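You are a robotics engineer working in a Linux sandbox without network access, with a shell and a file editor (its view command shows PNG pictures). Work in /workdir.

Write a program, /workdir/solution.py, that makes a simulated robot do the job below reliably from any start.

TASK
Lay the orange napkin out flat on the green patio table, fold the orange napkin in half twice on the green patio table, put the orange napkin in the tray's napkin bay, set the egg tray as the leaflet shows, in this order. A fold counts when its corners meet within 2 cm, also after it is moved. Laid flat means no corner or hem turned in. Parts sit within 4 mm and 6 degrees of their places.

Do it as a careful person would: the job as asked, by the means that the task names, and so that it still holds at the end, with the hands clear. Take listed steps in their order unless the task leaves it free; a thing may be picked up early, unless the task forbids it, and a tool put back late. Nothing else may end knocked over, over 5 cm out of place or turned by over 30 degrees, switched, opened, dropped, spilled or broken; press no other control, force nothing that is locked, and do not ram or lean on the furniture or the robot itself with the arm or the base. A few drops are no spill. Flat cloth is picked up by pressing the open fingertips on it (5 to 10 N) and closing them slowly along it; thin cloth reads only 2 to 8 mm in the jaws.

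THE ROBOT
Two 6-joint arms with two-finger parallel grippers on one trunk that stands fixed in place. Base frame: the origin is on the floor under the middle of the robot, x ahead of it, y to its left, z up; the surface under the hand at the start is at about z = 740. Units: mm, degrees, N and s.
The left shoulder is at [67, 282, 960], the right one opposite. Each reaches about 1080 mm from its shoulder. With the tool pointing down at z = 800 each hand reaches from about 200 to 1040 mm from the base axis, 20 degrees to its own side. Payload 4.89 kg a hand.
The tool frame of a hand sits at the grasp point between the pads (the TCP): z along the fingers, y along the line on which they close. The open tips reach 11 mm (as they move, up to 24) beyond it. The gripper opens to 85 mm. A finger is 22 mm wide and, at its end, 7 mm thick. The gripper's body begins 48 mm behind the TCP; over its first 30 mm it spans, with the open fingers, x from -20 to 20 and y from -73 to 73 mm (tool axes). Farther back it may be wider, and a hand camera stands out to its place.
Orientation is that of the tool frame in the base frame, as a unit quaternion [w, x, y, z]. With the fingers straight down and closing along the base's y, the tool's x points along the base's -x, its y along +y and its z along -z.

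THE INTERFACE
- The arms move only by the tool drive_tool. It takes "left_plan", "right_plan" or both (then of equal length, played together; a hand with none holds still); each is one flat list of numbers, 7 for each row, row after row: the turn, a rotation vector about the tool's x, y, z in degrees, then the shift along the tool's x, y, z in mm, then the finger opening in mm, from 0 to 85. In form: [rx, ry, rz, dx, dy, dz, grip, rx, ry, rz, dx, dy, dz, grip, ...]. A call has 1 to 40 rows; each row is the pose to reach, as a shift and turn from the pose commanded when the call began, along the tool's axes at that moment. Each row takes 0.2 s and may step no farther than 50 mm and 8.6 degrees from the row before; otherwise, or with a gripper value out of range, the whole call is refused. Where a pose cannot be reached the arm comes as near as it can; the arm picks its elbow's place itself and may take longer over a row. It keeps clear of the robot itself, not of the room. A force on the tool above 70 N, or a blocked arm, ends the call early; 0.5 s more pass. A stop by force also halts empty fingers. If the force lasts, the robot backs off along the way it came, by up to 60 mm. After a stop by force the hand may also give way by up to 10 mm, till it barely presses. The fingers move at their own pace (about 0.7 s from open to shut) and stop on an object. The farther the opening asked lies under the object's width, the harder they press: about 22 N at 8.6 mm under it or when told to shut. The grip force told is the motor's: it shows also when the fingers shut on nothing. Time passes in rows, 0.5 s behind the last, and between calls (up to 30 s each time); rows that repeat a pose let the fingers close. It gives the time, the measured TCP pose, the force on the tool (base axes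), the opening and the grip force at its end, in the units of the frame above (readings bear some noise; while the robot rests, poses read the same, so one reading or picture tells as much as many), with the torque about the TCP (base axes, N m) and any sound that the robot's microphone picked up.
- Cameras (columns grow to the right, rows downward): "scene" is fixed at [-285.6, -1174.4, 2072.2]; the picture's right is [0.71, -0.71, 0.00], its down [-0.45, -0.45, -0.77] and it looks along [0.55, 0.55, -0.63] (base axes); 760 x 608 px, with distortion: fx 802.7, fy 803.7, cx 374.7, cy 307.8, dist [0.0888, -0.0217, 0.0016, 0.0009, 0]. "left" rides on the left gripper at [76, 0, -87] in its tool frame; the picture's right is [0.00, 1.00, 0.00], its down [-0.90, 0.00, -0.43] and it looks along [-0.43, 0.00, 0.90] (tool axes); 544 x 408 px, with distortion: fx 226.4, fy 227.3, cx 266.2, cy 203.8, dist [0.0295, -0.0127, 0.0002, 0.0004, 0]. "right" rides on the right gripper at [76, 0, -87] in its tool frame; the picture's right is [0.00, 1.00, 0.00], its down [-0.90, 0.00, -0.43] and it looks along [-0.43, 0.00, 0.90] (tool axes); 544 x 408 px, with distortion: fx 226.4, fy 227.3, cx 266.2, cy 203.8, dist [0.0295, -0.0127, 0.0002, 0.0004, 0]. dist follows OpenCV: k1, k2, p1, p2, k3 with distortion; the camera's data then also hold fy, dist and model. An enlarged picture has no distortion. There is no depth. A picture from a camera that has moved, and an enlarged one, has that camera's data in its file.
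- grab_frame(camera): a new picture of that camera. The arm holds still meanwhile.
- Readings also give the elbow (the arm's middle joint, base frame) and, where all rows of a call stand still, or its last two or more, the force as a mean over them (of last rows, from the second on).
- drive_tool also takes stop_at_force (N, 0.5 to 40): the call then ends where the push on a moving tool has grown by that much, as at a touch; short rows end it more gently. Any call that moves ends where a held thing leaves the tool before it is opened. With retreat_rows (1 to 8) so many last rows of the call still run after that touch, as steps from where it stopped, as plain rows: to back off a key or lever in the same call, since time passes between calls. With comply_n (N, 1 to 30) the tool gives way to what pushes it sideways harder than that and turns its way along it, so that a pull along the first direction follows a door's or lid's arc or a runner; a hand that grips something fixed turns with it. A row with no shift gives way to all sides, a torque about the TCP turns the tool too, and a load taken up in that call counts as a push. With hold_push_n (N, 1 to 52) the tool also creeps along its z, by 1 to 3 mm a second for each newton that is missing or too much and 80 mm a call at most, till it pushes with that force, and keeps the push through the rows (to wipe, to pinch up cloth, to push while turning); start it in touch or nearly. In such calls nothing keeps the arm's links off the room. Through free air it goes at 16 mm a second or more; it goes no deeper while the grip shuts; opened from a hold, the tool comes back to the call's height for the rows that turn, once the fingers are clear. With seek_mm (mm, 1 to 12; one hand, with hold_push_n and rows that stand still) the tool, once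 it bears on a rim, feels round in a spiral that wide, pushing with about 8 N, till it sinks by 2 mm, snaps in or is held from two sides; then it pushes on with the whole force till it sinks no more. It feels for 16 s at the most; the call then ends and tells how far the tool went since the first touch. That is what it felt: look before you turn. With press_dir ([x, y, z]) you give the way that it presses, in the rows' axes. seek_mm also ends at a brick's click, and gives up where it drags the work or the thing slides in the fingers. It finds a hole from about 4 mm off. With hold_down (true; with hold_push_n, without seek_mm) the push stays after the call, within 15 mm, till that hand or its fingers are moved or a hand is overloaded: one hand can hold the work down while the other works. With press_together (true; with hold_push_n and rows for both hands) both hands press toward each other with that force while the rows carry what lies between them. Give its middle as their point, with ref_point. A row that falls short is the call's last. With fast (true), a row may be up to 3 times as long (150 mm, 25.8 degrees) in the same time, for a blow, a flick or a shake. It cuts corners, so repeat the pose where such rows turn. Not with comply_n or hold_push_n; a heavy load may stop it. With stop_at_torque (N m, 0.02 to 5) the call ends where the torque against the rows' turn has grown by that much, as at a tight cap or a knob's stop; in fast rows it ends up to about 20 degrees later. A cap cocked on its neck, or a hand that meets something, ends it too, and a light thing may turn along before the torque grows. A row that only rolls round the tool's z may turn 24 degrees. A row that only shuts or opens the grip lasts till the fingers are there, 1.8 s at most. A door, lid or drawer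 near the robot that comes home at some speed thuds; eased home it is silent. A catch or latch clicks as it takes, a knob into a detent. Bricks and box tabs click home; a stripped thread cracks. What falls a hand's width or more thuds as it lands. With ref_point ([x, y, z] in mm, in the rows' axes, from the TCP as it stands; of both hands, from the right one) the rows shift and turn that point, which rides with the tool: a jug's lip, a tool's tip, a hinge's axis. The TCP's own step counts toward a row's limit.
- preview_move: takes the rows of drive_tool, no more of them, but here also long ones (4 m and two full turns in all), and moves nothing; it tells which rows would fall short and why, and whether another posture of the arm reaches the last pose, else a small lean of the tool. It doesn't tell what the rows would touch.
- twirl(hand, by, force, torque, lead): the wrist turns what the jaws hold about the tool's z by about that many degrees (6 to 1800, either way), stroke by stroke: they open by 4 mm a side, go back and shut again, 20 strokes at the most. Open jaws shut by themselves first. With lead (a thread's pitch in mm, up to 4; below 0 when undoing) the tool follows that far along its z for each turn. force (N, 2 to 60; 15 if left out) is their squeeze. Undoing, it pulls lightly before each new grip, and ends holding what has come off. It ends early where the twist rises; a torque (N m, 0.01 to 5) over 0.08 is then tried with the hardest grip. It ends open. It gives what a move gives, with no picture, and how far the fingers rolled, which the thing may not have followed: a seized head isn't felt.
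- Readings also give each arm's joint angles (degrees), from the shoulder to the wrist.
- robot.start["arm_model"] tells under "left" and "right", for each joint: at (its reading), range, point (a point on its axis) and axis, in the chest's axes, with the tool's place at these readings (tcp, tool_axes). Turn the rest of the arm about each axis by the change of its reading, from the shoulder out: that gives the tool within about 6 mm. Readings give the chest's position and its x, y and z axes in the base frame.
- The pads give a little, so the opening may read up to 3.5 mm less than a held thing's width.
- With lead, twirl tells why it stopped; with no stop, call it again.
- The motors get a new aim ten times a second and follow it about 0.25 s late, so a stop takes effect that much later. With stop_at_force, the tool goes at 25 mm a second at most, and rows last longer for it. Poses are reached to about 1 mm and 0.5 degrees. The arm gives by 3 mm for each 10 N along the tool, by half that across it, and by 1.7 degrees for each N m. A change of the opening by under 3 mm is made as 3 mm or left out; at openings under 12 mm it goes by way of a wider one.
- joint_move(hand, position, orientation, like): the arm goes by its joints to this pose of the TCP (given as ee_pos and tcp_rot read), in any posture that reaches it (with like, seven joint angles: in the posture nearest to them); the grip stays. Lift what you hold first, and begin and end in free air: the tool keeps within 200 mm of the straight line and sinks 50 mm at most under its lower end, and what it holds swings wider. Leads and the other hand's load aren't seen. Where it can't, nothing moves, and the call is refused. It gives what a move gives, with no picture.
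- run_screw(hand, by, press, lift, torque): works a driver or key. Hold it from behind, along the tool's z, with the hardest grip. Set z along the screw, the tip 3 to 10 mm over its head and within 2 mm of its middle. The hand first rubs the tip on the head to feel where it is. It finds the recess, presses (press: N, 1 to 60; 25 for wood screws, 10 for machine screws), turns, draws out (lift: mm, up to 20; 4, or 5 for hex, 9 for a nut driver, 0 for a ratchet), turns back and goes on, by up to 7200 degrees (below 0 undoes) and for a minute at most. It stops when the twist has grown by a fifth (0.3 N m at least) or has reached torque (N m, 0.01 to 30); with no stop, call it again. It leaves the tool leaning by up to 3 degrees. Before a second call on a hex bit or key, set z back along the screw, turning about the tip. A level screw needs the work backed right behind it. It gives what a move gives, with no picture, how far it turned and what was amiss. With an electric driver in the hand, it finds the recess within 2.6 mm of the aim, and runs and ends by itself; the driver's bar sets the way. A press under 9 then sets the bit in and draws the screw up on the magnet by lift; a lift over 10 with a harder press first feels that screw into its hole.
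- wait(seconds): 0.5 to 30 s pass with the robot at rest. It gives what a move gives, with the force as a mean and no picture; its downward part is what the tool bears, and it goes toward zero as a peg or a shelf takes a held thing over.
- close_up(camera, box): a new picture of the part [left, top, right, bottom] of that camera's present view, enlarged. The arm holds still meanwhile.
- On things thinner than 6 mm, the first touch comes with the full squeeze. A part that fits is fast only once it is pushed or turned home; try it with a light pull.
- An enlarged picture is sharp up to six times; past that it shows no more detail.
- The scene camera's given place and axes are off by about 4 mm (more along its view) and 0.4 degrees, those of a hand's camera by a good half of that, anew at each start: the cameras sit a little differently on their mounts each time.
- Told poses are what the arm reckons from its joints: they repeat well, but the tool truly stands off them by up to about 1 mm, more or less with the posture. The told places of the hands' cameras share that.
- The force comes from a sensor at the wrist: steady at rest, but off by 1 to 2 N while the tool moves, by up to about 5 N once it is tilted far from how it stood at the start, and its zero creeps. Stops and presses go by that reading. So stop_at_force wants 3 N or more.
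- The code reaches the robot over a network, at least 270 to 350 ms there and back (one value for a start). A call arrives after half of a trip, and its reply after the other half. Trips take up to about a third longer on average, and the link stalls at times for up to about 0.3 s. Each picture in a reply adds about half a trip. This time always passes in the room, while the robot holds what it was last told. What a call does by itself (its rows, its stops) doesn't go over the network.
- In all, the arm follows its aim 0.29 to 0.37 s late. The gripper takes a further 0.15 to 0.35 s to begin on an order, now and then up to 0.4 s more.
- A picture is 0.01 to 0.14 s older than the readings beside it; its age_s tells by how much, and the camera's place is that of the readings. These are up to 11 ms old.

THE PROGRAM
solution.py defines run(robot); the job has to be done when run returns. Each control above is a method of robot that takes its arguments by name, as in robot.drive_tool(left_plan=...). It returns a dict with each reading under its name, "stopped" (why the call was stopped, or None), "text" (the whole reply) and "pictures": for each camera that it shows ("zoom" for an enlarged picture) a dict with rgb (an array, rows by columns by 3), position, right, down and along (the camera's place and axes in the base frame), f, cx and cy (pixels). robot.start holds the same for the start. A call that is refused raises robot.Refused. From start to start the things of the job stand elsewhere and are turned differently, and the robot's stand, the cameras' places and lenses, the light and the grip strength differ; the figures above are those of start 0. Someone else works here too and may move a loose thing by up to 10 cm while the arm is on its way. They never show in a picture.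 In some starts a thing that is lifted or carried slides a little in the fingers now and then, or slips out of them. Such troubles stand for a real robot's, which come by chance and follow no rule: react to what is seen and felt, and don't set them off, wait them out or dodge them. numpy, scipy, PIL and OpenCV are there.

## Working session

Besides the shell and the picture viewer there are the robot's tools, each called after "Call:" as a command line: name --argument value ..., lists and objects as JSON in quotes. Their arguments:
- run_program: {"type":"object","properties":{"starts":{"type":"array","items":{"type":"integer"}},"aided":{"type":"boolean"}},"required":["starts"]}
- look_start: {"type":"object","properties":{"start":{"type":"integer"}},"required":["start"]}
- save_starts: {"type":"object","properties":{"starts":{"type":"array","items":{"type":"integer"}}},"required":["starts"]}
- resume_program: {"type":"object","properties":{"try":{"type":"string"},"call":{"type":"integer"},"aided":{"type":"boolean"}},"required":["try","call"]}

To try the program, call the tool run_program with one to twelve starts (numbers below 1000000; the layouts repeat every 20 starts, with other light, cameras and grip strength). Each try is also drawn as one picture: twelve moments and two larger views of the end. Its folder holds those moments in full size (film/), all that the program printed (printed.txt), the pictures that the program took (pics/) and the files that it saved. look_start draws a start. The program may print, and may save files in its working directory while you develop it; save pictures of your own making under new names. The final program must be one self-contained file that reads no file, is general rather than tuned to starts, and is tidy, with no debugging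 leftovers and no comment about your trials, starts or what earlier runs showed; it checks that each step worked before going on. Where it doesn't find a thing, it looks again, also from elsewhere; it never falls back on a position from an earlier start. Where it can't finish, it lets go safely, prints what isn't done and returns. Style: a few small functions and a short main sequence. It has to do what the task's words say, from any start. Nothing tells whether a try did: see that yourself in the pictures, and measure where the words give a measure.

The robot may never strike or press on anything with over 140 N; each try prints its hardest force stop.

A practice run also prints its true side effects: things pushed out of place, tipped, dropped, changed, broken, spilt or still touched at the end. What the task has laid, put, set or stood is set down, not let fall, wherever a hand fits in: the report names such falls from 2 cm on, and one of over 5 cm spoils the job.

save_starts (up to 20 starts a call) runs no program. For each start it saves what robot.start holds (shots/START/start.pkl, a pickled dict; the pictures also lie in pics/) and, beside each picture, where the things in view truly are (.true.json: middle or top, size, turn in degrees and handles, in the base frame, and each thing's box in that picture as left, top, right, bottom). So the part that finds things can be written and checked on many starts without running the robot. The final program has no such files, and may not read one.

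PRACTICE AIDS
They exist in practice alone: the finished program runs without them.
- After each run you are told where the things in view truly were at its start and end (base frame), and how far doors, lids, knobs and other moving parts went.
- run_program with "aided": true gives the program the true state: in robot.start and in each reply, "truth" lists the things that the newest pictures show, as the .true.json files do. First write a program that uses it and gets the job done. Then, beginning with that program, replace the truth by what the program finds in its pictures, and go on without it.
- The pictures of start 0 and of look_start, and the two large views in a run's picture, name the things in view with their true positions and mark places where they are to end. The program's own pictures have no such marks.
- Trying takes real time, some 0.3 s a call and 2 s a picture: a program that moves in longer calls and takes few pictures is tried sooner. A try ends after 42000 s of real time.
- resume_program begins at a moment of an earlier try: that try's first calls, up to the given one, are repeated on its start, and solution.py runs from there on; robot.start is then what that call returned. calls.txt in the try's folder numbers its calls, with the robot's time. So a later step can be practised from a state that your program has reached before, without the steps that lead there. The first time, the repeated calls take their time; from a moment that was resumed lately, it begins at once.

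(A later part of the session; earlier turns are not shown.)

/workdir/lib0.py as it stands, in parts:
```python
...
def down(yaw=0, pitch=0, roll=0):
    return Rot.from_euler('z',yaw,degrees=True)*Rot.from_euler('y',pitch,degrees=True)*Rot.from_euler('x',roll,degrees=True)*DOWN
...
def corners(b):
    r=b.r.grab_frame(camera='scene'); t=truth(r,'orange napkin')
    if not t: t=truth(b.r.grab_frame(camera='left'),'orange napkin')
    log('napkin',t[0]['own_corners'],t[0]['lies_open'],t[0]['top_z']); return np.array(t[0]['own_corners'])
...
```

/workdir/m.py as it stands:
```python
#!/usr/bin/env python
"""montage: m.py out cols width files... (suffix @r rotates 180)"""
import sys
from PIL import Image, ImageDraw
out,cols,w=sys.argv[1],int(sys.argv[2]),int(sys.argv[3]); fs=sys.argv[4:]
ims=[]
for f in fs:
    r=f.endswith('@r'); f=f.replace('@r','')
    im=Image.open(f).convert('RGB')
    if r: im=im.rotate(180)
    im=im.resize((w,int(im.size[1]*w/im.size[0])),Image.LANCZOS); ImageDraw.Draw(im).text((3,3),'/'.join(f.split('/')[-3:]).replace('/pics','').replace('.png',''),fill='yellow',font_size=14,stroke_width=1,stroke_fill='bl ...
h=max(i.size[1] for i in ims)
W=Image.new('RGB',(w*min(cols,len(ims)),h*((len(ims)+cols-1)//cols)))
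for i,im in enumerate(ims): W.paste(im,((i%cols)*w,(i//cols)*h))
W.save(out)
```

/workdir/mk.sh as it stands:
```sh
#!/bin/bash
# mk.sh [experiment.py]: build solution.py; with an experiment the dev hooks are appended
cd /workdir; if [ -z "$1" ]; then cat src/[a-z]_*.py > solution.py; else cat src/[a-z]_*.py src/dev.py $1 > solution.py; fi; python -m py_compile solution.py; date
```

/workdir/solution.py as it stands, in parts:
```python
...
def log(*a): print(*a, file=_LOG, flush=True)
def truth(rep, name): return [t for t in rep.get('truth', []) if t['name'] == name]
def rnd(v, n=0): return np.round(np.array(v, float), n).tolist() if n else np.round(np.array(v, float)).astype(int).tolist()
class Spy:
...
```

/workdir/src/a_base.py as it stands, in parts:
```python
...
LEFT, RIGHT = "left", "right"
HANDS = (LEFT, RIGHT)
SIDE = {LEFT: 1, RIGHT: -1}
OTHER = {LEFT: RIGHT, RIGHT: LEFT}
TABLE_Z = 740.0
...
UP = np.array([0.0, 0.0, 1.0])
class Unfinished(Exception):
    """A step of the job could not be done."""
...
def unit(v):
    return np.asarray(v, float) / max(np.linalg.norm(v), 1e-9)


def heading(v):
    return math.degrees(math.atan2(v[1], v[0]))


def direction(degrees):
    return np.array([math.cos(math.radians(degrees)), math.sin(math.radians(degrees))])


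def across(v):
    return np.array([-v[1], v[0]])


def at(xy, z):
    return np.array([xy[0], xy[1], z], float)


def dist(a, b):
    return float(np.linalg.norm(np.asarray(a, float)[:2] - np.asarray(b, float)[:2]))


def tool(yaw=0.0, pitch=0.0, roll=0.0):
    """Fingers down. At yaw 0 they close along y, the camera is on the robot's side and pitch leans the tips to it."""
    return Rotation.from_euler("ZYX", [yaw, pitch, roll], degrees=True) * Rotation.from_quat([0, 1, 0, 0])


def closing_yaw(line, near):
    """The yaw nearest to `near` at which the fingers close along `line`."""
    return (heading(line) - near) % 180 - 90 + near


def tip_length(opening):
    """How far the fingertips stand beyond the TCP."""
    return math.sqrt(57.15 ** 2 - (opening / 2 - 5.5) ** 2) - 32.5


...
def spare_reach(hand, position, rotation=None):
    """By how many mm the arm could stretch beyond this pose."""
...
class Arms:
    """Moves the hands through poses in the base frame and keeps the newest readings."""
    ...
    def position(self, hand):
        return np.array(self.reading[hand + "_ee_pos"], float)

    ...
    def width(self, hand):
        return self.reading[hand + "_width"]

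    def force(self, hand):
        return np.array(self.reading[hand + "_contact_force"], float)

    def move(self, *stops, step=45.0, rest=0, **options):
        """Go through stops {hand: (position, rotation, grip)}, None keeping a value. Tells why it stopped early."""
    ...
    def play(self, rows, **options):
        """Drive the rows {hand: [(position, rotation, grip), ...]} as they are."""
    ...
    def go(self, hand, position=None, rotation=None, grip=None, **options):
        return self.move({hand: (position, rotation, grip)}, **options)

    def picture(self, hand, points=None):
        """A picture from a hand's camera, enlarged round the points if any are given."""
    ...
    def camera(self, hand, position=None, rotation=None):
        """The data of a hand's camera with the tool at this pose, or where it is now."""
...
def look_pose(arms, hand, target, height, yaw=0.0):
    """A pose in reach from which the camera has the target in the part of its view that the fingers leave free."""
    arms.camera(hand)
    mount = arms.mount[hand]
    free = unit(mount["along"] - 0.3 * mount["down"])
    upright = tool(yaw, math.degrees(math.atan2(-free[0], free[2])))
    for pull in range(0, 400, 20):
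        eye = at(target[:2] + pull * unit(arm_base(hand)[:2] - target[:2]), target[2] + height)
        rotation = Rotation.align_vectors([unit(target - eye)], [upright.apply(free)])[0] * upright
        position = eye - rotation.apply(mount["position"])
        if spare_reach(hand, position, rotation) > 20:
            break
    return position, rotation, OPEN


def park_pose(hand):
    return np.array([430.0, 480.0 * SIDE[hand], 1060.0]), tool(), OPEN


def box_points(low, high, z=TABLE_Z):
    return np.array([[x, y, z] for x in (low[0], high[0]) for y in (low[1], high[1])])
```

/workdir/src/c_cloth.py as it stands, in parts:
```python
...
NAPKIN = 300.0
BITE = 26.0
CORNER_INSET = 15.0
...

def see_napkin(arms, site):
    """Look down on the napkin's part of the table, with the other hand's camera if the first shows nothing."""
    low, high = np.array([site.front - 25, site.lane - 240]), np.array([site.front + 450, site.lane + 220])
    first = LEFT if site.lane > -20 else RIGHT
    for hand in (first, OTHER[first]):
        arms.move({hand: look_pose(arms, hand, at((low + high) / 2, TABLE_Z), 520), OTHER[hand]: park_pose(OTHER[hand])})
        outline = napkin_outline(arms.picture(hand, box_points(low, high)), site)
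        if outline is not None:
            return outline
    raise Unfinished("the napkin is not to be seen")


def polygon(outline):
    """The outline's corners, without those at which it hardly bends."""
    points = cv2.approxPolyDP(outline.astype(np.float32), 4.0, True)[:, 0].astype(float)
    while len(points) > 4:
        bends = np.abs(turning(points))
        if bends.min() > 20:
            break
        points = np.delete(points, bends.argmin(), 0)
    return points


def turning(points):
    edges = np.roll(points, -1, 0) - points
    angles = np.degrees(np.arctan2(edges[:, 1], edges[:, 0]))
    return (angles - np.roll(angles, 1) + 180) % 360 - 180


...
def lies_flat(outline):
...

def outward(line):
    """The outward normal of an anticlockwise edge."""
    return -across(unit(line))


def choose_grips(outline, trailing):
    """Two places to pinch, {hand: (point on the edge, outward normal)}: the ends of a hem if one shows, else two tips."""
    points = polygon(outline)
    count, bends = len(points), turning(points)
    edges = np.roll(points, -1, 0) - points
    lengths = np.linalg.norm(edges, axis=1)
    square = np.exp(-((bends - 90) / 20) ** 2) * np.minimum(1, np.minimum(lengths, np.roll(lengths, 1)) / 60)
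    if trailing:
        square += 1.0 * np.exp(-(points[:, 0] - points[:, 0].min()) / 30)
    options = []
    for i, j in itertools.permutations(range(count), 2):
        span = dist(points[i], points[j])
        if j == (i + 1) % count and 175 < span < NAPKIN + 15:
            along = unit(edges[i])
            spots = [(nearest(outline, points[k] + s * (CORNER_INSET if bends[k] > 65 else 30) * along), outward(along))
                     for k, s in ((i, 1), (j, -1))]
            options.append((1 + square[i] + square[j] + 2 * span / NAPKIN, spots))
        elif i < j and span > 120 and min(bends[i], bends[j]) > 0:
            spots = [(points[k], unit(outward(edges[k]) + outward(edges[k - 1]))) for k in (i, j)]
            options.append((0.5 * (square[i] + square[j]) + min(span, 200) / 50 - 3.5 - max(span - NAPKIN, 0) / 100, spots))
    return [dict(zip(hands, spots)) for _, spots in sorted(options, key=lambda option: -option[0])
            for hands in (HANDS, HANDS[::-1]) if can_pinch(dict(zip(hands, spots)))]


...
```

Call:
run_program --starts '[13,6,0,10,11,19]' --aided true

```text
start 13: the program crashed; ended at 34 s after 14 calls; force stops 0; side effects: wj eggs napkin is still touched; picture: runs/006_start13/film.png
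truly, at the start (base frame, mm): orange napkin middle [619.0, -37.0, 760.0], its own corners [[587.0, 0.0, 741.0], [530.0, -61.0, 741.0], [699.0, -73.0, 751.0], [718.0, 34.0, 751.0]], 23% lying open; green patio table top [730.0, -80.0, 740.0], turned -90.0 degrees; tray's napkin bay top [649.0, 258.0, 746.0], turned -90.0 degrees; egg cup middle [728.0, -580.0, 762.0], turned -74.0 degrees; boiled egg middle [793.0, -312.0, 768.0], turned -133.0 degrees; egg cup middle [782.0, -493.0, 762.0], turned 68.0 degrees; boiled egg middle [644.0, -397.0, 768.0], turned 132.0 degrees; salt pot middle [688.0, -221.0, 767.0], turned 74.0 degrees; pepper pot middle [509.0, -591.0, 767.0], turned 98.0 degrees; honey pot middle [551.0, -443.0, 762.0], turned -13.0 degrees; honey pot lid middle [643.0, -483.0, 756.0], turned 18.0 degrees; egg tray middle [588.0, 258.0, 753.0], turned -90.0 degrees; leaflet middle [945.0, -349.0, 873.0], turned -90.0 degrees
truly, at the end (base frame, mm): orange napkin middle [465.0, -115.0, 1019.0], its own corners [[444.0, -100.0, 874.0], [462.0, -295.0, 1057.0], [479.0, -134.0, 891.0], [466.0, 108.0, 1072.0]], 23% lying open; green patio table top [730.0, -80.0, 740.0], turned -90.0 degrees; tray's napkin bay top [649.0, 258.0, 746.0], turned -90.0 degrees; egg cup middle [728.0, -580.0, 762.0], turned -74.0 degrees; boiled egg middle [793.0, -312.0, 768.0], turned -133.0 degrees; egg cup middle [782.0, -493.0, 762.0], turned 68.0 degrees; boiled egg middle [644.0, -397.0, 768.0], turned 132.0 degrees; salt pot middle [688.0, -221.0, 767.0], turned 74.0 degrees; pepper pot middle [509.0, -591.0, 767.0], turned 98.0 degrees; honey pot middle [551.0, -443.0, 762.0], turned -13.0 degrees; honey pot lid middle [643.0, -483.0, 756.0], turned 18.0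 degrees; egg tray middle [588.0, 258.0, 753.0], turned -90.0 degrees
Traceback (most recent call last):
  File "solution.py", line 458, in run
    o=flatten(arms,site); log('flat',rnd(polygon(o)),cv2.contourArea(o.astype(np.float32))/9e4)
  File "solution.py", line 411, in flatten
    raise Unfinished("missed")
<run_path>.Unfinished: missed

start 6: the program crashed; ended at 102 s after 34 calls; force stops 0; side effects: wj eggs napkin is still touched; picture: runs/006_start6/film.png
truly, at the start (base frame, mm): orange napkin middle [834.0, -14.0, 760.0], its own corners [[801.0, 9.0, 741.0], [784.0, -101.0, 741.0], [921.0, -27.0, 741.0], [938.0, 55.0, 741.0]], 25% lying open; green patio table top [880.0, -80.0, 740.0], turned -90.0 degrees; tray's napkin bay top [799.0, 258.0, 746.0], turned -90.0 degrees; egg cup middle [704.0, -330.0, 762.0], turned -99.0 degrees; boiled egg middle [809.0, -227.0, 768.0], turned -131.0 degrees; egg cup middle [605.0, -270.0, 762.0], turned 107.0 degrees; boiled egg middle [853.0, -513.0, 768.0], turned -166.0 degrees; salt pot middle [578.0, -551.0, 767.0], turned 155.0 degrees; pepper pot middle [923.0, -189.0, 767.0], turned 147.0 degrees; honey pot middle [767.0, -527.0, 762.0], turned 144.0 degrees; honey pot lid middle [701.0, -237.0, 756.0], turned 3.0 degrees; egg tray middle [738.0, 258.0, 753.0], turned -90.0 degrees; divider board middle [685.0, -813.0, 776.0], turned -90.0 degrees
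truly, at the end (base frame, mm): orange napkin middle [603.0, 119.0, 891.0], its own corners [[510.0, 98.0, 737.0], [619.0, 59.0, 778.0], [639.0, 64.0, 1072.0], [564.0, 158.0, 856.0]], 13% lying open; green patio table top [880.0, -80.0, 740.0], turned -90.0 degrees; tray's napkin bay top [799.0, 258.0, 746.0], turned -90.0 degrees; egg cup middle [704.0, -330.0, 762.0], turned -99.0 degrees; boiled egg middle [859.0, -258.0, 760.0], turned -117.0 degrees; egg cup middle [605.0, -270.0, 762.0], turned 107.0 degrees; boiled egg middle [853.0, -513.0, 768.0], turned -166.0 degrees; pepper pot middle [923.0, -189.0, 767.0], turned 147.0 degrees; honey pot middle [767.0, -527.0, 762.0], turned 144.0 degrees; honey pot lid middle [701.0, -237.0, 756.0], turned 3.0 degrees; egg tray middle [738.0, 258.0, 753.0], turned -90.0 degrees
Traceback (most recent call last):
  File "solution.py", line 458, in run
    o=flatten(arms,site); log('flat',rnd(polygon(o)),cv2.contourArea(o.astype(np.float32))/9e4)
  File "solution.py", line 411, in flatten
    raise Unfinished("missed")
<run_path>.Unfinished: missed

start 0: the program crashed; ended at 36 s after 15 calls; force stops 0; side effects: wj eggs napkin is still touched; picture: runs/006_start0/film.png
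truly, at the start (base frame, mm): orange napkin middle [758.0, 88.0, 759.0], its own corners [[736.0, 119.0, 741.0], [662.0, 52.0, 741.0], [827.0, 41.0, 743.0], [822.0, 161.0, 741.0]], 24% lying open; green patio table top [830.0, 20.0, 740.0], turned -90.0 degrees; tray's napkin bay top [749.0, 358.0, 746.0], turned -90.0 degrees; egg cup middle [898.0, -261.0, 762.0], turned 42.0 degrees; boiled egg middle [829.0, -152.0, 768.0], turned 159.0 degrees; egg cup middle [566.0, -128.0, 762.0], turned 35.0 degrees; boiled egg middle [707.0, -256.0, 768.0], turned -109.0 degrees; salt pot middle [631.0, -278.0, 767.0], turned 36.0 degrees; pepper pot middle [705.0, -164.0, 767.0], turned -84.0 degrees; honey pot middle [526.0, -371.0, 762.0], turned -28.0 degrees; honey pot lid middle [703.0, -458.0, 756.0], turned -135.0 degrees; egg tray middle [688.0, 358.0, 753.0], turned -90.0 degrees
truly, at the end (base frame, mm): orange napkin middle [564.0, 206.0, 901.0], its own corners [[534.0, 165.0, 743.0], [526.0, 190.0, 752.0], [604.0, 229.0, 935.0], [528.0, 225.0, 952.0]], 10% lying open; green patio table top [830.0, 20.0, 740.0], turned -90.0 degrees; tray's napkin bay top [749.0, 358.0, 746.0], turned -90.0 degrees; egg cup middle [898.0, -261.0, 762.0], turned 42.0 degrees; boiled egg middle [829.0, -152.0, 768.0], turned 159.0 degrees; egg cup middle [566.0, -128.0, 762.0], turned 35.0 degrees; boiled egg middle [707.0, -256.0, 768.0], turned -109.0 degrees; salt pot middle [631.0, -278.0, 767.0], turned 36.0 degrees; pepper pot middle [705.0, -164.0, 767.0], turned -84.0 degrees; honey pot middle [526.0, -371.0, 762.0], turned -28.0 degrees; honey pot lid middle [703.0, -458.0, 756.0], turned -135.0 degrees; egg tray middle [688.0, 358.0, 753.0], turned -90.0 degrees
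Traceback (most recent call last):
  File "solution.py", line 458, in run
    o=flatten(arms,site); log('flat',rnd(polygon(o)),cv2.contourArea(o.astype(np.float32))/9e4)
  File "solution.py", line 411, in flatten
    raise Unfinished("missed")
<run_path>.Unfinished: missed

start 10: the program crashed; ended at 36 s after 14 calls; force stops 0; side effects: wj eggs napkin is still touched; picture: runs/006_start10/film.png
truly, at the start (base frame, mm): orange napkin middle [737.0, 188.0, 760.0], its own corners [[707.0, 221.0, 741.0], [647.0, 138.0, 746.0], [801.0, 136.0, 741.0], [855.0, 250.0, 741.0]], 27% lying open; green patio table top [830.0, 120.0, 740.0], turned -90.0 degrees; tray's napkin bay top [749.0, 458.0, 746.0], turned -90.0 degrees; egg cup middle [663.0, -272.0, 762.0], turned 178.0 degrees; boiled egg middle [717.0, -127.0, 768.0], turned -30.0 degrees; egg cup middle [828.0, -41.0, 762.0], turned -64.0 degrees; boiled egg middle [569.0, -36.0, 768.0], turned -64.0 degrees; salt pot middle [700.0, -61.0, 767.0], turned 33.0 degrees; pepper pot middle [586.0, -136.0, 767.0], turned 97.0 degrees; honey pot middle [918.0, -87.0, 762.0], turned -10.0 degrees; honey pot lid middle [602.0, -399.0, 756.0], turned -1.0 degrees; egg tray middle [688.0, 458.0, 753.0], turned -90.0 degrees
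truly, at the end (base frame, mm): orange napkin middle [571.0, 285.0, 856.0], its own corners [[497.0, 382.0, 789.0], [571.0, 229.0, 742.0], [581.0, 247.0, 786.0], [566.0, 308.0, 1066.0]], 13% lying open; green patio table top [830.0, 120.0, 740.0], turned -90.0 degrees; tray's napkin bay top [749.0, 458.0, 746.0], turned -90.0 degrees; egg cup middle [663.0, -272.0, 762.0], turned 178.0 degrees; boiled egg middle [717.0, -127.0, 768.0], turned -30.0 degrees; egg cup middle [828.0, -41.0, 762.0], turned -64.0 degrees; boiled egg middle [569.0, -36.0, 768.0], turned -64.0 degrees; salt pot middle [700.0, -61.0, 767.0], turned 33.0 degrees; pepper pot middle [586.0, -136.0, 767.0], turned 97.0 degrees; honey pot middle [918.0, -87.0, 762.0], turned -10.0 degrees; honey pot lid middle [602.0, -399.0, 756.0], turned -1.0 degrees; egg tray middle [688.0, 458.0, 753.0], turned -90.0 degrees
Traceback (most recent call last):
  File "solution.py", line 458, in run
    o=flatten(arms,site); log('flat',rnd(polygon(o)),cv2.contourArea(o.astype(np.float32))/9e4)
  File "solution.py", line 411, in flatten
    raise Unfinished("missed")
<run_path>.Unfinished: missed

start 11: the program crashed; ended at 33 s after 14 calls; force stops 0; side effects: wj eggs napkin is still touched; picture: runs/006_start11/film.png
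truly, at the start (base frame, mm): orange napkin middle [614.0, 145.0, 758.0], its own corners [[578.0, 171.0, 741.0], [535.0, 85.0, 741.0], [713.0, 121.0, 741.0], [654.0, 255.0, 743.0]], 22% lying open; green patio table top [680.0, 70.0, 740.0], turned -90.0 degrees; tray's napkin bay top [599.0, 408.0, 746.0], turned -90.0 degrees; egg cup middle [400.0, -439.0, 762.0], turned -160.0 degrees; boiled egg middle [626.0, -81.0, 768.0], turned -18.0 degrees; egg cup middle [552.0, -403.0, 762.0], turned 151.0 degrees; boiled egg middle [596.0, -262.0, 768.0], turned -19.0 degrees; salt pot middle [396.0, -318.0, 767.0], turned 178.0 degrees; pepper pot middle [645.0, -345.0, 767.0], turned -6.0 degrees; honey pot middle [434.0, -221.0, 762.0], turned 94.0 degrees; honey pot lid middle [723.0, -441.0, 756.0], turned -70.0 degrees; egg tray middle [538.0, 408.0, 753.0], turned -90.0 degrees; leaflet middle [874.0, -112.0, 873.0], turned -86.0 degrees; divider board middle [485.0, -663.0, 776.0], turned -90.0 degrees; roof board middle [635.0, -710.0, 790.0], turned -90.0 degrees; roof board middle [685.0, -710.0, 790.0], turned -90.0 degrees
truly, at the end (base frame, mm): orange napkin middle [431.0, 33.0, 1023.0], its own corners [[440.0, 28.0, 868.0], [407.0, -167.0, 1045.0], [447.0, 40.0, 918.0], [427.0, 239.0, 1061.0]], 21% lying open; green patio table top [680.0, 70.0, 740.0], turned -90.0 degrees; tray's napkin bay top [599.0, 408.0, 746.0], turned -90.0 degrees; egg cup middle [400.0, -439.0, 762.0], turned -160.0 degrees; boiled egg middle [626.0, -81.0, 768.0], turned -18.0 degrees; egg cup middle [552.0, -403.0, 762.0], turned 151.0 degrees; boiled egg middle [596.0, -262.0, 768.0], turned -19.0 degrees; salt pot middle [396.0, -318.0, 767.0], turned 178.0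 degrees; pepper pot middle [645.0, -345.0, 767.0], turned -6.0 degrees; honey pot middle [434.0, -221.0, 762.0], turned 94.0 degrees; honey pot lid middle [723.0, -441.0, 756.0], turned -70.0 degrees; egg tray middle [538.0, 408.0, 753.0], turned -90.0 degrees
Traceback (most recent call last):
  File "solution.py", line 458, in run
    o=flatten(arms,site); log('flat',rnd(polygon(o)),cv2.contourArea(o.astype(np.float32))/9e4)
  File "solution.py", line 411, in flatten
    raise Unfinished("missed")
<run_path>.Unfinished: missed

start 19: the program crashed; ended at 37 s after 15 calls; force stops 0; side effects: wj eggs napkin is still touched; picture: runs/006_start19/film.png
truly, at the start (base frame, mm): orange napkin middle [598.0, 4.0, 758.0], its own corners [[576.0, 34.0, 741.0], [526.0, -36.0, 741.0], [689.0, -49.0, 741.0], [653.0, 80.0, 749.0]], 20% lying open; green patio table top [730.0, -30.0, 740.0], turned -90.0 degrees; tray's napkin bay top [649.0, 308.0, 746.0], turned -90.0 degrees; egg cup middle [470.0, -184.0, 762.0], turned -168.0 degrees; boiled egg middle [697.0, -178.0, 768.0], turned 21.0 degrees; egg cup middle [601.0, -314.0, 762.0], turned 21.0 degrees; boiled egg middle [754.0, -525.0, 768.0], turned 169.0 degrees; salt pot middle [524.0, -315.0, 767.0], turned 41.0 degrees; pepper pot middle [605.0, -225.0, 767.0], turned 113.0 degrees; honey pot middle [784.0, -333.0, 762.0], turned -180.0 degrees; honey pot lid middle [450.0, -368.0, 756.0], turned 95.0 degrees; egg tray middle [588.0, 308.0, 753.0], turned -90.0 degrees; leaflet middle [941.0, -217.0, 873.0], turned -96.0 degrees
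truly, at the end (base frame, mm): orange napkin middle [476.0, -54.0, 1028.0], its own corners [[485.0, -41.0, 894.0], [464.0, -262.0, 1060.0], [483.0, -54.0, 901.0], [465.0, 176.0, 1071.0]], 17% lying open; green patio table top [730.0, -30.0, 740.0], turned -90.0 degrees; tray's napkin bay top [649.0, 308.0, 746.0], turned -90.0 degrees; egg cup middle [470.0, -184.0, 762.0], turned -168.0 degrees; boiled egg middle [697.0, -178.0, 768.0], turned 21.0 degrees; egg cup middle [601.0, -314.0, 762.0], turned 21.0 degrees; boiled egg middle [754.0, -525.0, 768.0], turned 169.0 degrees; salt pot middle [524.0, -315.0, 767.0], turned 41.0 degrees; pepper pot middle [605.0, -225.0, 767.0], turned 113.0 degrees; honey pot middle [784.0, -333.0, 762.0], turned -180.0 degrees; honey pot lid middle [450.0, -368.0, 756.0], turned 95.0 degrees; egg tray middle [588.0, 308.0, 753.0], turned -90.0 degrees
Traceback (most recent call last):
  File "solution.py", line 458, in run
    o=flatten(arms,site); log('flat',rnd(polygon(o)),cv2.contourArea(o.astype(np.float32))/9e4)
  File "solution.py", line 411, in flatten
    raise Unfinished("missed")
<run_path>.Unfinished: missed
```

```bash
cd /workdir; tail -n +6 runs/006_start6/log.txt | cut -c1-260; for s in 0 10; do echo == $s; tail -n +7 runs/006_start$s/log.txt| cut -c1-260; done; F=""; for s in 13 0 10 11 19 6; do F="$F $(ls runs/006_start$s/pics/*zoom.png | tail -n +3 | tr '\n' ' ')"; done; ./m.py v/a.png 4 400 $F
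```

```text
#6 run close_up [[801, 9, 741], [784, -101, 741], [921, -27, 741], [938, 55, 741]] 0.25 815.0
#7 see_napkin t=11.8 r=20 L[429.9, 479.8, 1060.9] F[-0.3, 0.2, -0.3] w85.1 g0.1 R[742.3, -74.3, 1172.1] F[-1.2, -0.1, -0.2] w85.1 g0.1 
#8 see_napkin close_up [[801, 9, 741], [784, -101, 741], [921, -27, 741], [938, 55, 741]] 0.25 815.0
poly [[757, -5], [758, -16], [768, -27], [760, -53], [787, -103], [825, -94], [834, -68], [880, -86], [932, -82], [947, -72], [940, -37], [922, -18], [935, 2], [936, 52], [808, 68], [796, 48], [801, 21], [785, 25]] [48, 37, -59, 45, 75, 58, -92, 26, 29, 68, 32
#9 pinch t=17.5 r=34 L[812.3, 62.8, 769.2] F[0.4, -0.4, 0.8] w36.3 g0.1 R[792.3, -95.6, 770.5] F[-0.5, -0.6, 0.1] w36.3 g0.0 
#10 pinch t=19.1 r=45 R[791.3, -96.1, 764.1] F[-1.1, -0.4, 1.0] w36.3 g0.4 STOP stopped in row 4 (right hand): touch
#11 pinch t=20.6 r=54 L[812.3, 61.3, 764.1] F[-0.5, 0.5, 1.3] w36.3 g0.1 STOP stopped in row 3 (left hand): touch
#12 pinch t=23.3 r=77 L[819.2, 45.7, 764.9] F[-0.6, 2.5, 7.6] w3.7 g5.1 R[798.4, -79.8, 765.2] F[-1.3, -2.1, 9.0] w1.9 g6.4 
#13 lift_and_stretch t=27.9 r=119 L[616.7, 24.4, 1087.4] F[0.9, 0.1, 0.0] w3.3 g4.1 R[614.2, -95.2, 1085.0] F[0.2, 0.2, -1.1] w1.9 g6.5 
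#14 lift_and_stretch t=34.5 r=178 L[615.5, 76.8, 1089.0] F[-0.4, -1.4, -0.1] w3.3 g4.2 R[614.2, -229.1, 1088.0] F[-0.8, 2.8, -0.4] w1.9 g6.2 STOP stopped in row 29 (right hand): touch
#15 drag_out t=41.3 r=296 L[833.2, 109.7, 772.5] F[-0.3, -1.1, 0.7] w3.3 g4.3 R[831.4, -189.4, 771.6] F[-1.5, 1.8, 0.5] w1.9 g6.6 
#16 drag_out t=43.4 r=326 L[869.6, 110.1, 854.3] F[-0.3, 0.5, -0.5] w30.3 g0.1 R[869.6, -187.4, 853.7] F[-0.9, 0.4, -1.3] w30.0 g0.0 
#17 see_napkin t=48.0 r=336 L[430.1, 480.8, 1058.4] F[0.0, -0.1, 0.1] w85.1 g0.1 R[740.8, -77.7, 1172.2] F[-0.6, 0.2, 0.2] w84.7 g0.0 
#18 see_napkin close_up [[715, 56, 745], [836, -209, 741], [674, -34, 742], [813, 77, 740]] 0.44 778.0
poly [[827, -211], [840, -208], [863, -168], [870, 93], [880, 111], [879, 122], [868, 129], [792, 98], [746, 97], [731, 91], [657, -66], [822, -153]] [98, 47, 28, -28, 34, 52, 55, -21, 21, 43, 87, -57] area 0.492 grips {'left': ([669, -75], -118), 'right': ([7
#19 pinch t=52.9 r=352 L[672.1, -65.6, 767.4] F[-5.1, 5.2, 0.3] w36.3 g0.0 R[799.1, -134.4, 769.6] F[4.3, -5.0, 0.5] w35.9 g0.1 
#20 pinch t=54.2 r=365 L[672.4, -66.6, 766.5] F[-0.5, 0.3, -0.2] w36.3 g0.0 STOP stopped in row 3 (left hand): touch (hand on the oth
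#21 pinch t=55.7 r=382 R[800.3, -134.1, 764.4] F[-0.1, 0.3, 0.9] w35.9 g0.0 STOP stopped in row 3 (right hand): touch
#22 pinch t=58.5 r=418 L[679.8, -52.0, 765.4] F[-6.7, 4.0, 6.1] w3.0 g2.5 R[808.1, -120.2, 764.4] F[5.6, -7.4, 6.9] w2.2 g6.2 
#23 lift_and_stretch t=63.6 r=496 L[620.7, 23.3, 1090.7] F[-6.1, -19.3, -0.1] w1.9 g23.3 R[607.6, -87.9, 1082.9] F[6.4, 19.6, -0.4] w3.7 g22.6 
#24 lift_and_stretch t=65.0 r=514 L[618.6, 21.1, 1091.3] F[-2.0, -6.9, -0.1] w1.9 g22.3 R[606.7, -87.2, 1082.7] F[1.4, 7.3, 0.3] w2.2 g23.0 STOP stopped in row 3 (right hand): touch
#25 drag_out t=71.7 r=603 L[830.7, 18.2, 770.1] F[-2.2, -5.1, 2.8] w1.9 g23.0 R[825.8, -88.5, 770.2] F[-1.3, 5.9, 5.8] w2.2 g22.1 
#26 drag_out t=73.9 r=625 L[870.8, 18.1, 853.7] F[0.0, 2.4, 0.5] w30.0 g0.1 R[871.8, -87.3, 850.2] F[-0.6, -1.4, -1.4] w30.3 g0.1 
#27 see_napkin t=77.9 r=632 L[430.4, 479.2, 1062.9] F[-0.4, -0.1, 0.2] w85.1 g0.0 R[741.4, -75.2, 1171.9] F[-1.4, 0.2, -0.2] w85.1 g0.1 
#28 see_napkin close_up [[529, -52, 741], [757, 0, 741], [880, 9, 741], [586, 46, 741]] 0.49 761.0
poly [[535, -54], [551, -66], [570, -129], [863, -122], [873, -108], [882, 6], [870, 16], [592, 42], [581, -38], [545, -37]] [84, -36, 75, 53, 31, 55, 34, 88, -84, 61] area 0.531 grips {'left': ([840, 18], 85), 'right': ([607, 43], 85)}
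#29 pinch t=83.8 r=651 L[838.7, 9.5, 770.1] F[0.1, 0.2, 0.6] w36.3 g0.0 R[607.3, 35.5, 770.2] F[-0.4, 0.2, -0.6] w35.9 g0.0 
#30 pinch t=85.5 r=663 L[838.9, 9.2, 763.4] F[0.5, -0.3, 1.5] w36.3 g0.5 STOP stopped in row 4 (left hand): touch
#31 pinch t=87.2 r=674 R[606.5, 35.5, 763.9] F[0.1, 0.5, 1.3] w35.9 g0.1 STOP stopped in row 4 (right hand): touch
#32 pinch t=89.9 r=701 L[838.0, -7.2, 764.5] F[-0.1, 2.1, 7.1] w1.9 g7.1 R[605.6, 17.8, 764.7] F[-0.4, 2.7, 7.7] w2.2 g4.5 
#33 lift_and_stretch t=94.2 r=751 L[614.6, 79.2, 1086.0] F[0.0, -0.1, 0.1] w1.9 g7.1 R[616.1, -150.0, 1086.6] F[-0.2, 0.6, -0.5] w0.0 g3.4 STOP stopped in row 15 (right hand): the held thing left the tool
#34 lift_and_stretch t=101.7 r=816 L[614.9, 110.1, 1090.4] F[0.2, -0.1, 0.4] w1.9 g6.7 R[614.8, -310.0, 1090.1] F[-0.4, 0.5, 0.2] w0.0 g18.4 
== 0
#7 see_napkin t=9.2 r=17 L[705.6, 79.8, 1168.0] F[0.0, 0.1, -0.1] w85.1 g0.1 R[430.3, -480.2, 1059.5] F[0.5, -0.1, 0.6] w85.1 g0.1 
#8 see_napkin close_up [[736, 119, 741], [662, 52, 741], [827, 41, 743], [822, 161, 741]] 0.24 800.0
poly [[660, 51], [706, 32], [739, 34], [758, 3], [786, -10], [841, -9], [849, 0], [843, 83], [851, 92], [854, 110], [820, 158], [802, 152], [784, 167], [768, 169], [750, 161], [736, 146], [710, 147], [683, 127], [688, 104], [662, 88]] [71, 26, -62, 34, 26, 47,
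#9 pinch t=14.3 r=28 L[846.5, 108.0, 770.3] F[0.0, 0.3, 0.4] w36.3 g0.0 R[668.8, 55.2, 770.3] F[0.7, -0.4, 0.7] w35.9 g0.0 
#10 pinch t=16.0 r=42 R[667.5, 55.2, 765.5] F[0.4, -0.6, 2.1] w35.9 g0.1 STOP stopped in row 4 (right hand): touch
#11 pinch t=17.7 r=56 L[846.4, 107.7, 765.4] F[0.4, 0.3, 1.5] w36.3 g0.3 STOP stopped in row 4 (left hand): touch
#12 pinch t=20.4 r=87 L[830.9, 107.9, 766.5] F[0.7, -0.1, 7.8] w8.5 g20.3 R[682.7, 64.1, 766.5] F[-1.1, 0.3, 6.1] w0.0 g18.2  the right wrist leant on something, up to 32 N hardest press of base, trunk or arm so far: 32 N
#13 lift_and_stretch t=25.8 r=128 L[562.9, 138.3, 1086.2] F[0.5, 0.1, -0.4] w8.1 g19.6 R[564.4, -9.0, 1086.6] F[0.2, -0.2, 0.4] w0.0 g17.7  the right wrist leant on something, up to 37 N hardest press of base, trunk or arm so far: 35 N
#14 lift_and_stretch t=34.8 r=194 L[565.3, 208.1, 1089.7] F[0.0, 0.0, -0.6] w8.1 g19.7 R[564.8, -205.0, 1089.1] F[0.2, 0.4, 0.4] w0.0 g17.2  hardest press of base, trunk or arm so far: 35 N
#15 lift_and_stretch t=35.9 r=210 L[565.0, 209.5, 1090.7] F[-0.1, 0.1, -0.7] w8.1 g19.6 R[565.7, -210.2, 1090.4] F[0.4, 0.2, 0.5] w0.0 g17.5  hardest press of base, trunk or arm so far: 35 N
== 10
#7 see_napkin t=10.1 r=18 L[733.1, 160.3, 1164.7] F[0.1, 0.4, -0.1] w85.2 g0.0 R[429.9, -479.6, 1060.4] F[-0.4, 0.6, -0.2] w85.2 g0.2 
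#8 see_napkin close_up [[707, 221, 741], [647, 138, 746], [801, 136, 741], [855, 250, 741]] 0.27 806.0
poly [[645, 150], [654, 139], [696, 130], [707, 157], [722, 160], [722, 131], [733, 114], [785, 87], [801, 87], [841, 201], [849, 204], [854, 250], [746, 274], [730, 271], [709, 246], [681, 242], [659, 225], [652, 212], [658, 196], [642, 178], [649, 158]] [66,
#9 pinch t=15.8 r=30 L[848.6, 245.9, 770.7] F[0.2, -0.2, 0.1] w36.0 g0.1 R[695.0, 135.4, 770.2] F[-0.7, 0.5, 0.3] w36.0 g0.0 
#10 pinch t=17.6 r=43 R[694.7, 136.7, 764.7] F[0.2, 0.1, 1.5] w36.0 g0.0 STOP stopped in row 4 (right hand): touch
#11 pinch t=19.4 r=53 L[848.2, 245.7, 764.1] F[0.3, 0.2, 1.2] w36.0 g0.0 STOP stopped in row 4 (left hand): touch
#12 pinch t=22.3 r=76 L[833.4, 235.6, 765.5] F[2.0, 1.6, 7.1] w1.5 g10.3 R[684.9, 152.2, 765.9] F[0.7, -1.0, 6.6] w0.0 g34.3 
#13 lift_and_stretch t=26.2 r=107 L[566.2, 246.3, 1086.7] F[0.3, 0.1, -0.3] w1.5 g9.7 R[565.6, 84.5, 1087.0] F[0.2, 0.7, -0.3] w0.0 g34.1 
#14 lift_and_stretch t=35.3 r=158 L[565.2, 310.1, 1090.6] F[0.1, -0.6, 0.2] w1.5 g10.4 R[564.5, -110.6, 1089.1] F[-0.3, 0.5, 0.0] w0.0 g33.7 
```

View /workdir/v/a.png

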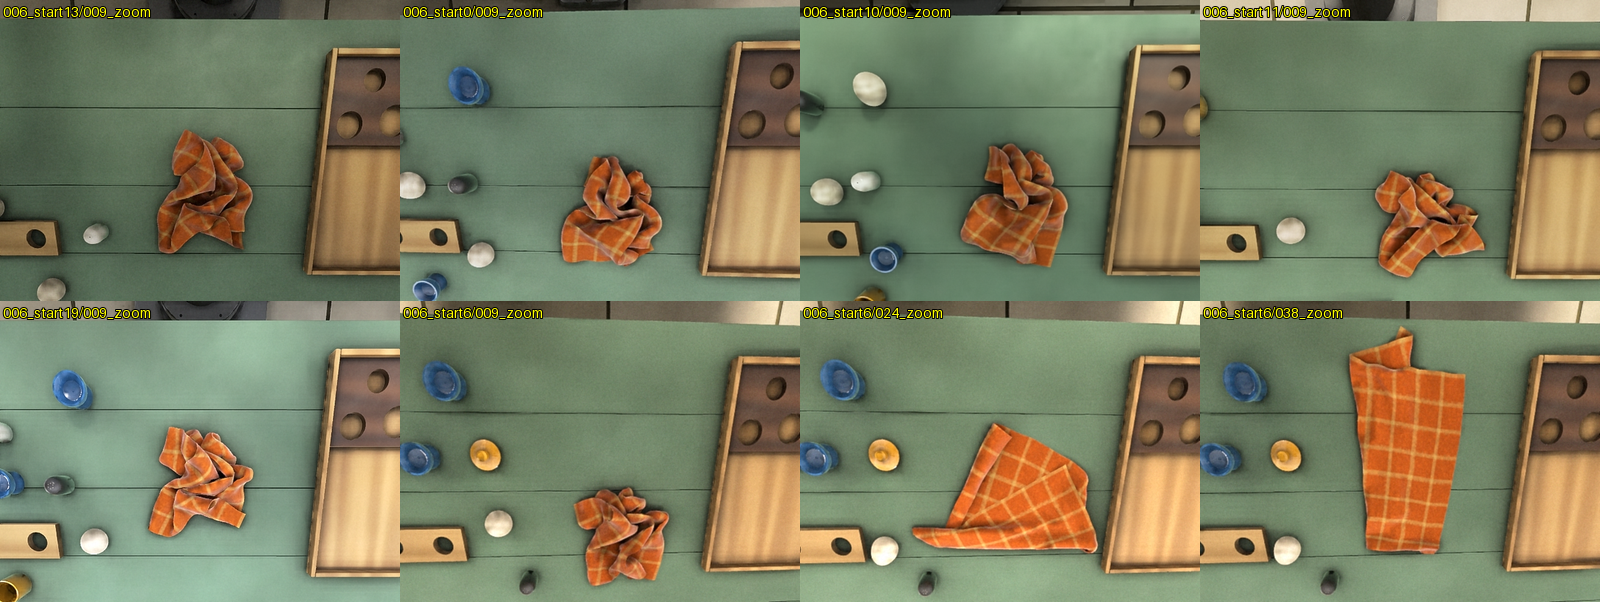

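```bash
cd /workdir
python - <<'E'
s=open('src/a_base.py').read()
s=s.replace('''def tool(yaw=0.0, pitch=0.0, roll=0.0):
    """Fingers down. At yaw 0 they close along y, the camera is on the robot's side and pitch leans the tips to it."""
    return Rotation.from_euler("ZYX", [yaw, pitch, roll], degrees=True) * Rotation.from_quat([0, 1, 0, 0])
''','''def tool(yaw=0.0, lean=0.0, toward=0.0):
    """Fingers down, then leaning their tips toward a heading. At yaw 0 they close along y, with the camera behind."""
    tilt = Rotation.from_rotvec(at(lean * direction(toward - 90), 0), degrees=True)
    return tilt * Rotation.from_euler("z", yaw, degrees=True) * Rotation.from_quat([0, 1, 0, 0])


def wrapped(degrees):
    return (degrees + 180) % 360 - 180
''')
s=s.replace("upright = tool(yaw, math.degrees(math.atan2(-free[0], free[2])))","upright = tool(yaw, math.degrees(math.atan2(free[0], free[2])), yaw)")
s=s.replace('''    def force(self, hand):''','''    def holds(self, hand):
        return self.grip[hand] < self.width(hand) - 0.6

    def force(self, hand):''')
open('src/a_base.py','w').write(s)
s=open('src/c_cloth.py').read()
head=s[:s.index('def see_napkin')]
mid=s[s.index('def polygon'):s.index('def choose_grips')]
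new='''def see_napkin(arms, site, hand=None):
    """The napkin's outline, seen from above: by the given hand while the other holds it, else by either."""
    low, high = np.array([site.front - 25, site.lane - 260]), np.array([site.front + 450, site.lane + 220])
    first = hand or (LEFT if site.lane > -20 else RIGHT)
    for looker, height in ((first, 520), (hand or OTHER[first], 480)):
        middle = at((low + high) / 2 + ([-40, 70 * SIDE[hand]] if hand else 0), TABLE_Z)
        arms.move({looker: look_pose(arms, looker, middle, height), **({} if hand else {OTHER[looker]: park_pose(OTHER[looker])})})
        outline = napkin_outline(arms.picture(looker, box_points(low, high)), site)
        if outline is not None:
            return outline
    raise Unfinished("the napkin is not to be seen")


'''
tail='''class Corner:
    """A corner of the outline: its point, and the directions and lengths of the edges that leave it."""

    def __init__(self, points, i):
        self.point = points[i]
        self.ends = [points[i - 1], points[(i + 1) % len(points)]]
        self.edges = [unit(end - self.point) for end in self.ends]
        self.lengths = [dist(end, self.point) for end in self.ends]
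        self.angle = 180 - turning(points)[i]
        self.out = unit(self.normal(0) + self.normal(1))
        self.square = math.exp(-((self.angle - 90) / 18) ** 2) * min(1, min(self.lengths) / 60)

    def normal(self, k):
        """The outward normal of edge k."""
        return across(self.edges[k]) * (-1 if k else 1)

    def on_edge(self, k, distance):
        return self.point + distance * self.edges[k], self.normal(k)


def corners_of(outline):
    points = polygon(outline)
    return [corner for corner in (Corner(points, i) for i in range(len(points))) if corner.angle < 165]


def pinch(arms, grips, opening=36.0, bite=BITE):
    """For {hand: (point on the edge, outward normal, yaw)}: press one fingertip on the cloth and draw the other up to it."""
    def over(hand, width, z):
        point, normal, yaw = grips[hand]
        return at(point - (bite - width / 2) * normal, z), tool(yaw), width
    floor = TABLE_Z + tip_length(opening)
    arms.move({h: over(h, opening, floor + 130) for h in grips}, {h: over(h, opening, floor + 7) for h in grips})
    for hand in grips:
        arms.go(hand, *over(hand, opening, floor - 6), step=4, stop_at_force=3.5)
    widths = [*np.linspace(opening, 0, 9)[1:], 0]
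    arms.play({h: [over(h, w, arms.position(h)[2]) for w in widths] for h in grips}, hold_push_n=7)
    return all(arms.holds(hand) for hand in grips)


def let_go(arms, hands=HANDS):
    """Lower what hangs from the hands to the table, open them and lift them."""
    low = {h: (at(arms.position(h), min(arms.position(h)[2], TABLE_Z + 45)), None, None) for h in hands if arms.holds(h)}
    if low:
        arms.move(low, step=30, stop_at_force=None) if False else arms.move(low, step=30)
    arms.move({h: (None, None, 40) for h in hands}, {h: (arms.position(h) + 110 * UP, None, None) for h in hands}, step=30)


def take_corner(arms, outline, hint):
    """Pinch the tip of the napkin that looks most like one of its own corners. Gives the hand, or None."""
    options = []
    for corner, hand in itertools.product(corners_of(outline), HANDS):
        yaw = wrapped(heading(corner.out) - 90 * SIDE[hand])
        if abs(yaw) < 135 and spare_reach(hand, at(corner.point, 880)) > 5:
            near = 0 if hint is None else math.exp(-dist(corner.point, hint) / 30)
            score = corner.square + near + (180 - corner.angle) / 300 + dist(corner.point, outline.mean(0)) / 300 - abs(yaw) / 1000
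            options.append((score, hand, (corner.point, corner.out, yaw)))
    _, hand, grip = max(options, key=lambda option: option[0])
    arms.go(OTHER[hand], *park_pose(OTHER[hand]))
    return hand if pinch(arms, {hand: grip}) else None


def lay_tail(arms, site, hand):
    """Hang the napkin from one hand and lay it down sideways, so that its farthest corner trails."""
    side, x = SIDE[hand], site.front + 125
    leaning = tool(0, 35, -90 * side)

    def pose(out, z):
        return {hand: (np.array([x, site.lane - 40 + side * out, z]), leaning, None)}
    arms.move({hand: (arms.position(hand) + 60 * UP, None, None)}, pose(40, 1100), pose(-40, 1205), step=35, rest=2)
    arms.move(pose(-140, 1185), pose(-50, 1125), pose(260, 850), step=25)
    return arms.holds(hand)


def lay_across(arms, site, rotations, span, depth):
    """Hang the napkin between both hands, draw it taut and drag it over the table's front edge onto the top."""
    def poses(x, z, width):
        middle = site.lane - max(width - 290, 0) / 2
        return {h: (np.array([x, middle + SIDE[h] * width / 2, z]), rotations[h], None) for h in HANDS}
    front, end = site.front, site.front + 35 + depth
    arms.move({h: (arms.position(h) + 60 * UP, None, None) for h in HANDS}, poses(front + 110, 1090, span - 25), step=35)
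    if not all(map(arms.holds, HANDS)):
        return False
    taut = arms.move(poses(front + 110, 1090, span + 12), step=4, stop_at_force=3)
    span = dist(arms.position(LEFT), arms.position(RIGHT)) - (6 if taut else 12)
    arms.move(poses(front - 50, 1085, span), poses(front - 50, 960, span), poses(front + 20, 840, span),
              poses(end - 60, 800, span), poses(end, TABLE_Z + 32, span), step=28)
    return all(map(arms.holds, HANDS))


def slide_off(arms, hands, toward):
    """Open the hands that hold an edge low over the table and draw them on, so that the edge falls flat."""
    def stop(ahead, up):
        return {h: (arms.position(h) + at(ahead * toward, up), None, 30) for h in hands}
    arms.move(stop(0, 0), stop(30, 6), stop(40, 100), step=30)


def spread_from_corner(arms, site, holder):
    """With one corner in a hand, find its neighbour and lay the napkin out by the two. Gives a corner that it saw."""
    helper, side = OTHER[holder], SIDE[holder]
    if not lay_tail(arms, site, holder):
        return None
    tail = max(corners_of(see_napkin(arms, site, helper)), key=lambda c: -side * c.point[1])
    far = int(tail.edges[1][0] > tail.edges[0][0])
    log('tail', rnd(tail.point), round(tail.angle), rnd(tail.lengths), far, round(dist(tail.point, arms.position(holder))))
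    if dist(tail.point, arms.position(holder)) < 335 or abs(tail.angle - 90) > 30:
        return tail.point
    point, normal = tail.on_edge(far, min(75, tail.lengths[far] - 5))
    yaw = closing_yaw(normal, 0)
    if not pinch(arms, {helper: (point, normal, yaw)}):
        return tail.point
    if not lay_across(arms, site, {holder: tool(0, 30, -90 * side), helper: tool(yaw, 20, 90 * side)}, 350, 245):
        return None
    slide_off(arms, [helper], direction(0))
    corner = min(corners_of(see_napkin(arms, site, helper)), key=lambda c: c.point[0])
    edge = int(side * corner.edges[1][1] > side * corner.edges[0][1])
    log('neighbour', rnd(corner.point), round(corner.angle), rnd(corner.lengths), edge, round(dist(corner.point, arms.position(holder))))
    point, normal = corner.on_edge(edge, CORNER_INSET)
    if not pinch(arms, {helper: (point, normal, closing_yaw(normal, 45 * side))}):
        return corner.point
    if lay_across(arms, site, {holder: tool(90 * side, 30, -90 * side), helper: tool(90 * side)}, 268, 275):
        slide_off(arms, HANDS, direction(0))
    return None


def spread_by_hem(arms, site, outline):
    """If the napkin's near hem shows whole, lay it out by the two corners of that hem."""
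    near = sorted(corners_of(outline), key=lambda c: c.point[0])[:2]
    if abs(dist(near[0].point, near[1].point) - NAPKIN) > 14 or min(c.square for c in near) < 0.6:
        return False
    left, right = sorted(near, key=lambda c: -c.point[1])
    along = unit(left.point - right.point)
    grips = {h: (c.point - SIDE[h] * CORNER_INSET * along, across(along), closing_yaw(across(along), -90 * SIDE[h]))
             for h, c in ((LEFT, left), (RIGHT, right))}
    if pinch(arms, grips) and lay_across(arms, site, {h: tool(-90 * SIDE[h]) for h in HANDS}, 270, 275):
        slide_off(arms, HANDS, direction(0))
    return True


def flatten(arms, site):
    hint = None
    for _ in range(ROUNDS):
        if any(arms.grip[h] < 5 for h in HANDS):
            let_go(arms, [h for h in HANDS if arms.grip[h] < 5])
        outline = see_napkin(arms, site)
        if lies_flat(outline):
            return outline
        if not spread_by_hem(arms, site, outline):
            holder = take_corner(arms, outline, hint)
            hint = spread_from_corner(arms, site, holder) if holder else None
    raise Unfinished("the napkin does not lie flat")
'''
tail=tail.replace("arms.move(low, step=30, stop_at_force=None) if False else arms.move(low, step=30)","arms.move(low, step=30)")
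tail=tail.replace('''    low = {h: (at(arms.position(h), min(arms.position(h)[2], TABLE_Z + 45)), None, None) for h in hands if arms.holds(h)}''','''    low = {h: (at(arms.position(h), min(arms.position(h)[2], TABLE_Z + 45)), None, None) for h in hands if arms.holds(h)}''')
mid=mid[:mid.index('def outward')]
open('src/c_cloth.py','w').write(head+new+mid+tail)
s=open('src/c_cloth.py').read()
s=s.replace('''def let_go(arms, hands=HANDS):
    """Lower what hangs from the hands to the table, open them and lift them."""
    low = {h: (at(arms.position(h), min(arms.position(h)[2], TABLE_Z + 45)), None, None) for h in hands if arms.holds(h)}
    if low:
        arms.move(low, step=30)
''','''def let_go(arms, site, hands):
    """Lower what hangs from the hands to the napkin's part of the table, open them and lift them."""
    def low(hand):
        x, y, z = arms.position(hand)
        return np.array([max(x, site.front + 125), np.clip(y, site.lane - 190, site.lane + 140), min(z, TABLE_Z + 55)])
    held = [h for h in hands if arms.holds(h)]
    if held:
        arms.move({h: (at(low(h), arms.position(h)[2]), None, None) for h in held}, {h: (low(h), None, None) for h in held}, step=30)
''').replace("let_go(arms, [h for","let_go(arms, site, [h for")
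open('src/c_cloth.py','w').write(s)
E
cat > e4.py <<'E'
ROUNDS=4
class Site:
    def __init__(s,T): s.T=T; s.front=T[0]-355; s.lane=T[1]+45
    def on_tray(s,xy,m): return (np.abs(xy-(s.T[:2]+[-142,338]))<np.array([173+m,112+m])).all(-1)
_no=napkin_outline
def napkin_outline(v,s):
    o=_no(v,s)
    if o is not None: log('area',round(cv2.contourArea(o.astype(np.float32))/9e4,3),[(*rnd(c.point),round(c.angle)) for c in corners_of(o) if c.angle<130])
    return o
def run(robot):
    robot=Spy(robot); arms=Arms(robot)
    T=np.array(truth(robot.start,'green patio table')[0]['top']); site=Site(T)
    try: o=flatten(arms,site); log('FLAT')
    except Unfinished as e: log(e); see_napkin(arms,site)
E
./mk.sh e4.py; cat > t1.py <<'E'
exec(open('solution.py').read())
import pickle
class R: pass
r=R(); r.start=pickle.load(open('shots/6/start.pkl','rb'))
a=Arms(r)
for h in HANDS:
    p,R_,_=look_pose(a,h,np.array([540,-40,740.]),420); print(p,R_.apply(UP),a.camera(h,p,R_)['position'])
print(tool(0,35,-90).apply(UP),tool(90,35,0).apply(UP), spare_reach(LEFT,[650,-215,1185],tool(0,35,-90)), spare_reach(RIGHT,[600,265,1185],tool(0,35,90)))
o=np.array([[0,0],[300,0],[300,300],[0,300.]])
print([(c.point,c.angle,c.out,c.normal(0),c.edges) for c in corners_of(o)][:1])
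E
python t1.py; rm -f log.txt
```

```text
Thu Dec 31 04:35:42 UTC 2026
[ 600.96467541  -40.18220791 1061.34598258] [-1.52540832e-01 -8.23542571e-04 -9.88296826e-01] [ 540.  -40. 1160.]
[ 602.00009313  -39.47768471 1062.28139563] [-1.52761776e-01 -7.85654766e-04 -9.88262730e-01] [ 540.  -40. 1160.]
[ 7.02428547e-17 -5.73576436e-01 -8.19152044e-01] [ 5.73576436e-01 -5.55111512e-17 -8.19152044e-01] 40.618302225708476 43.87838640333598
[(array([0., 0.]), np.float64(90.0), array([-0.70710678, -0.70710678]), array([-1.,  0.]), [array([0., 1.]), array([1., 0.])])]
```

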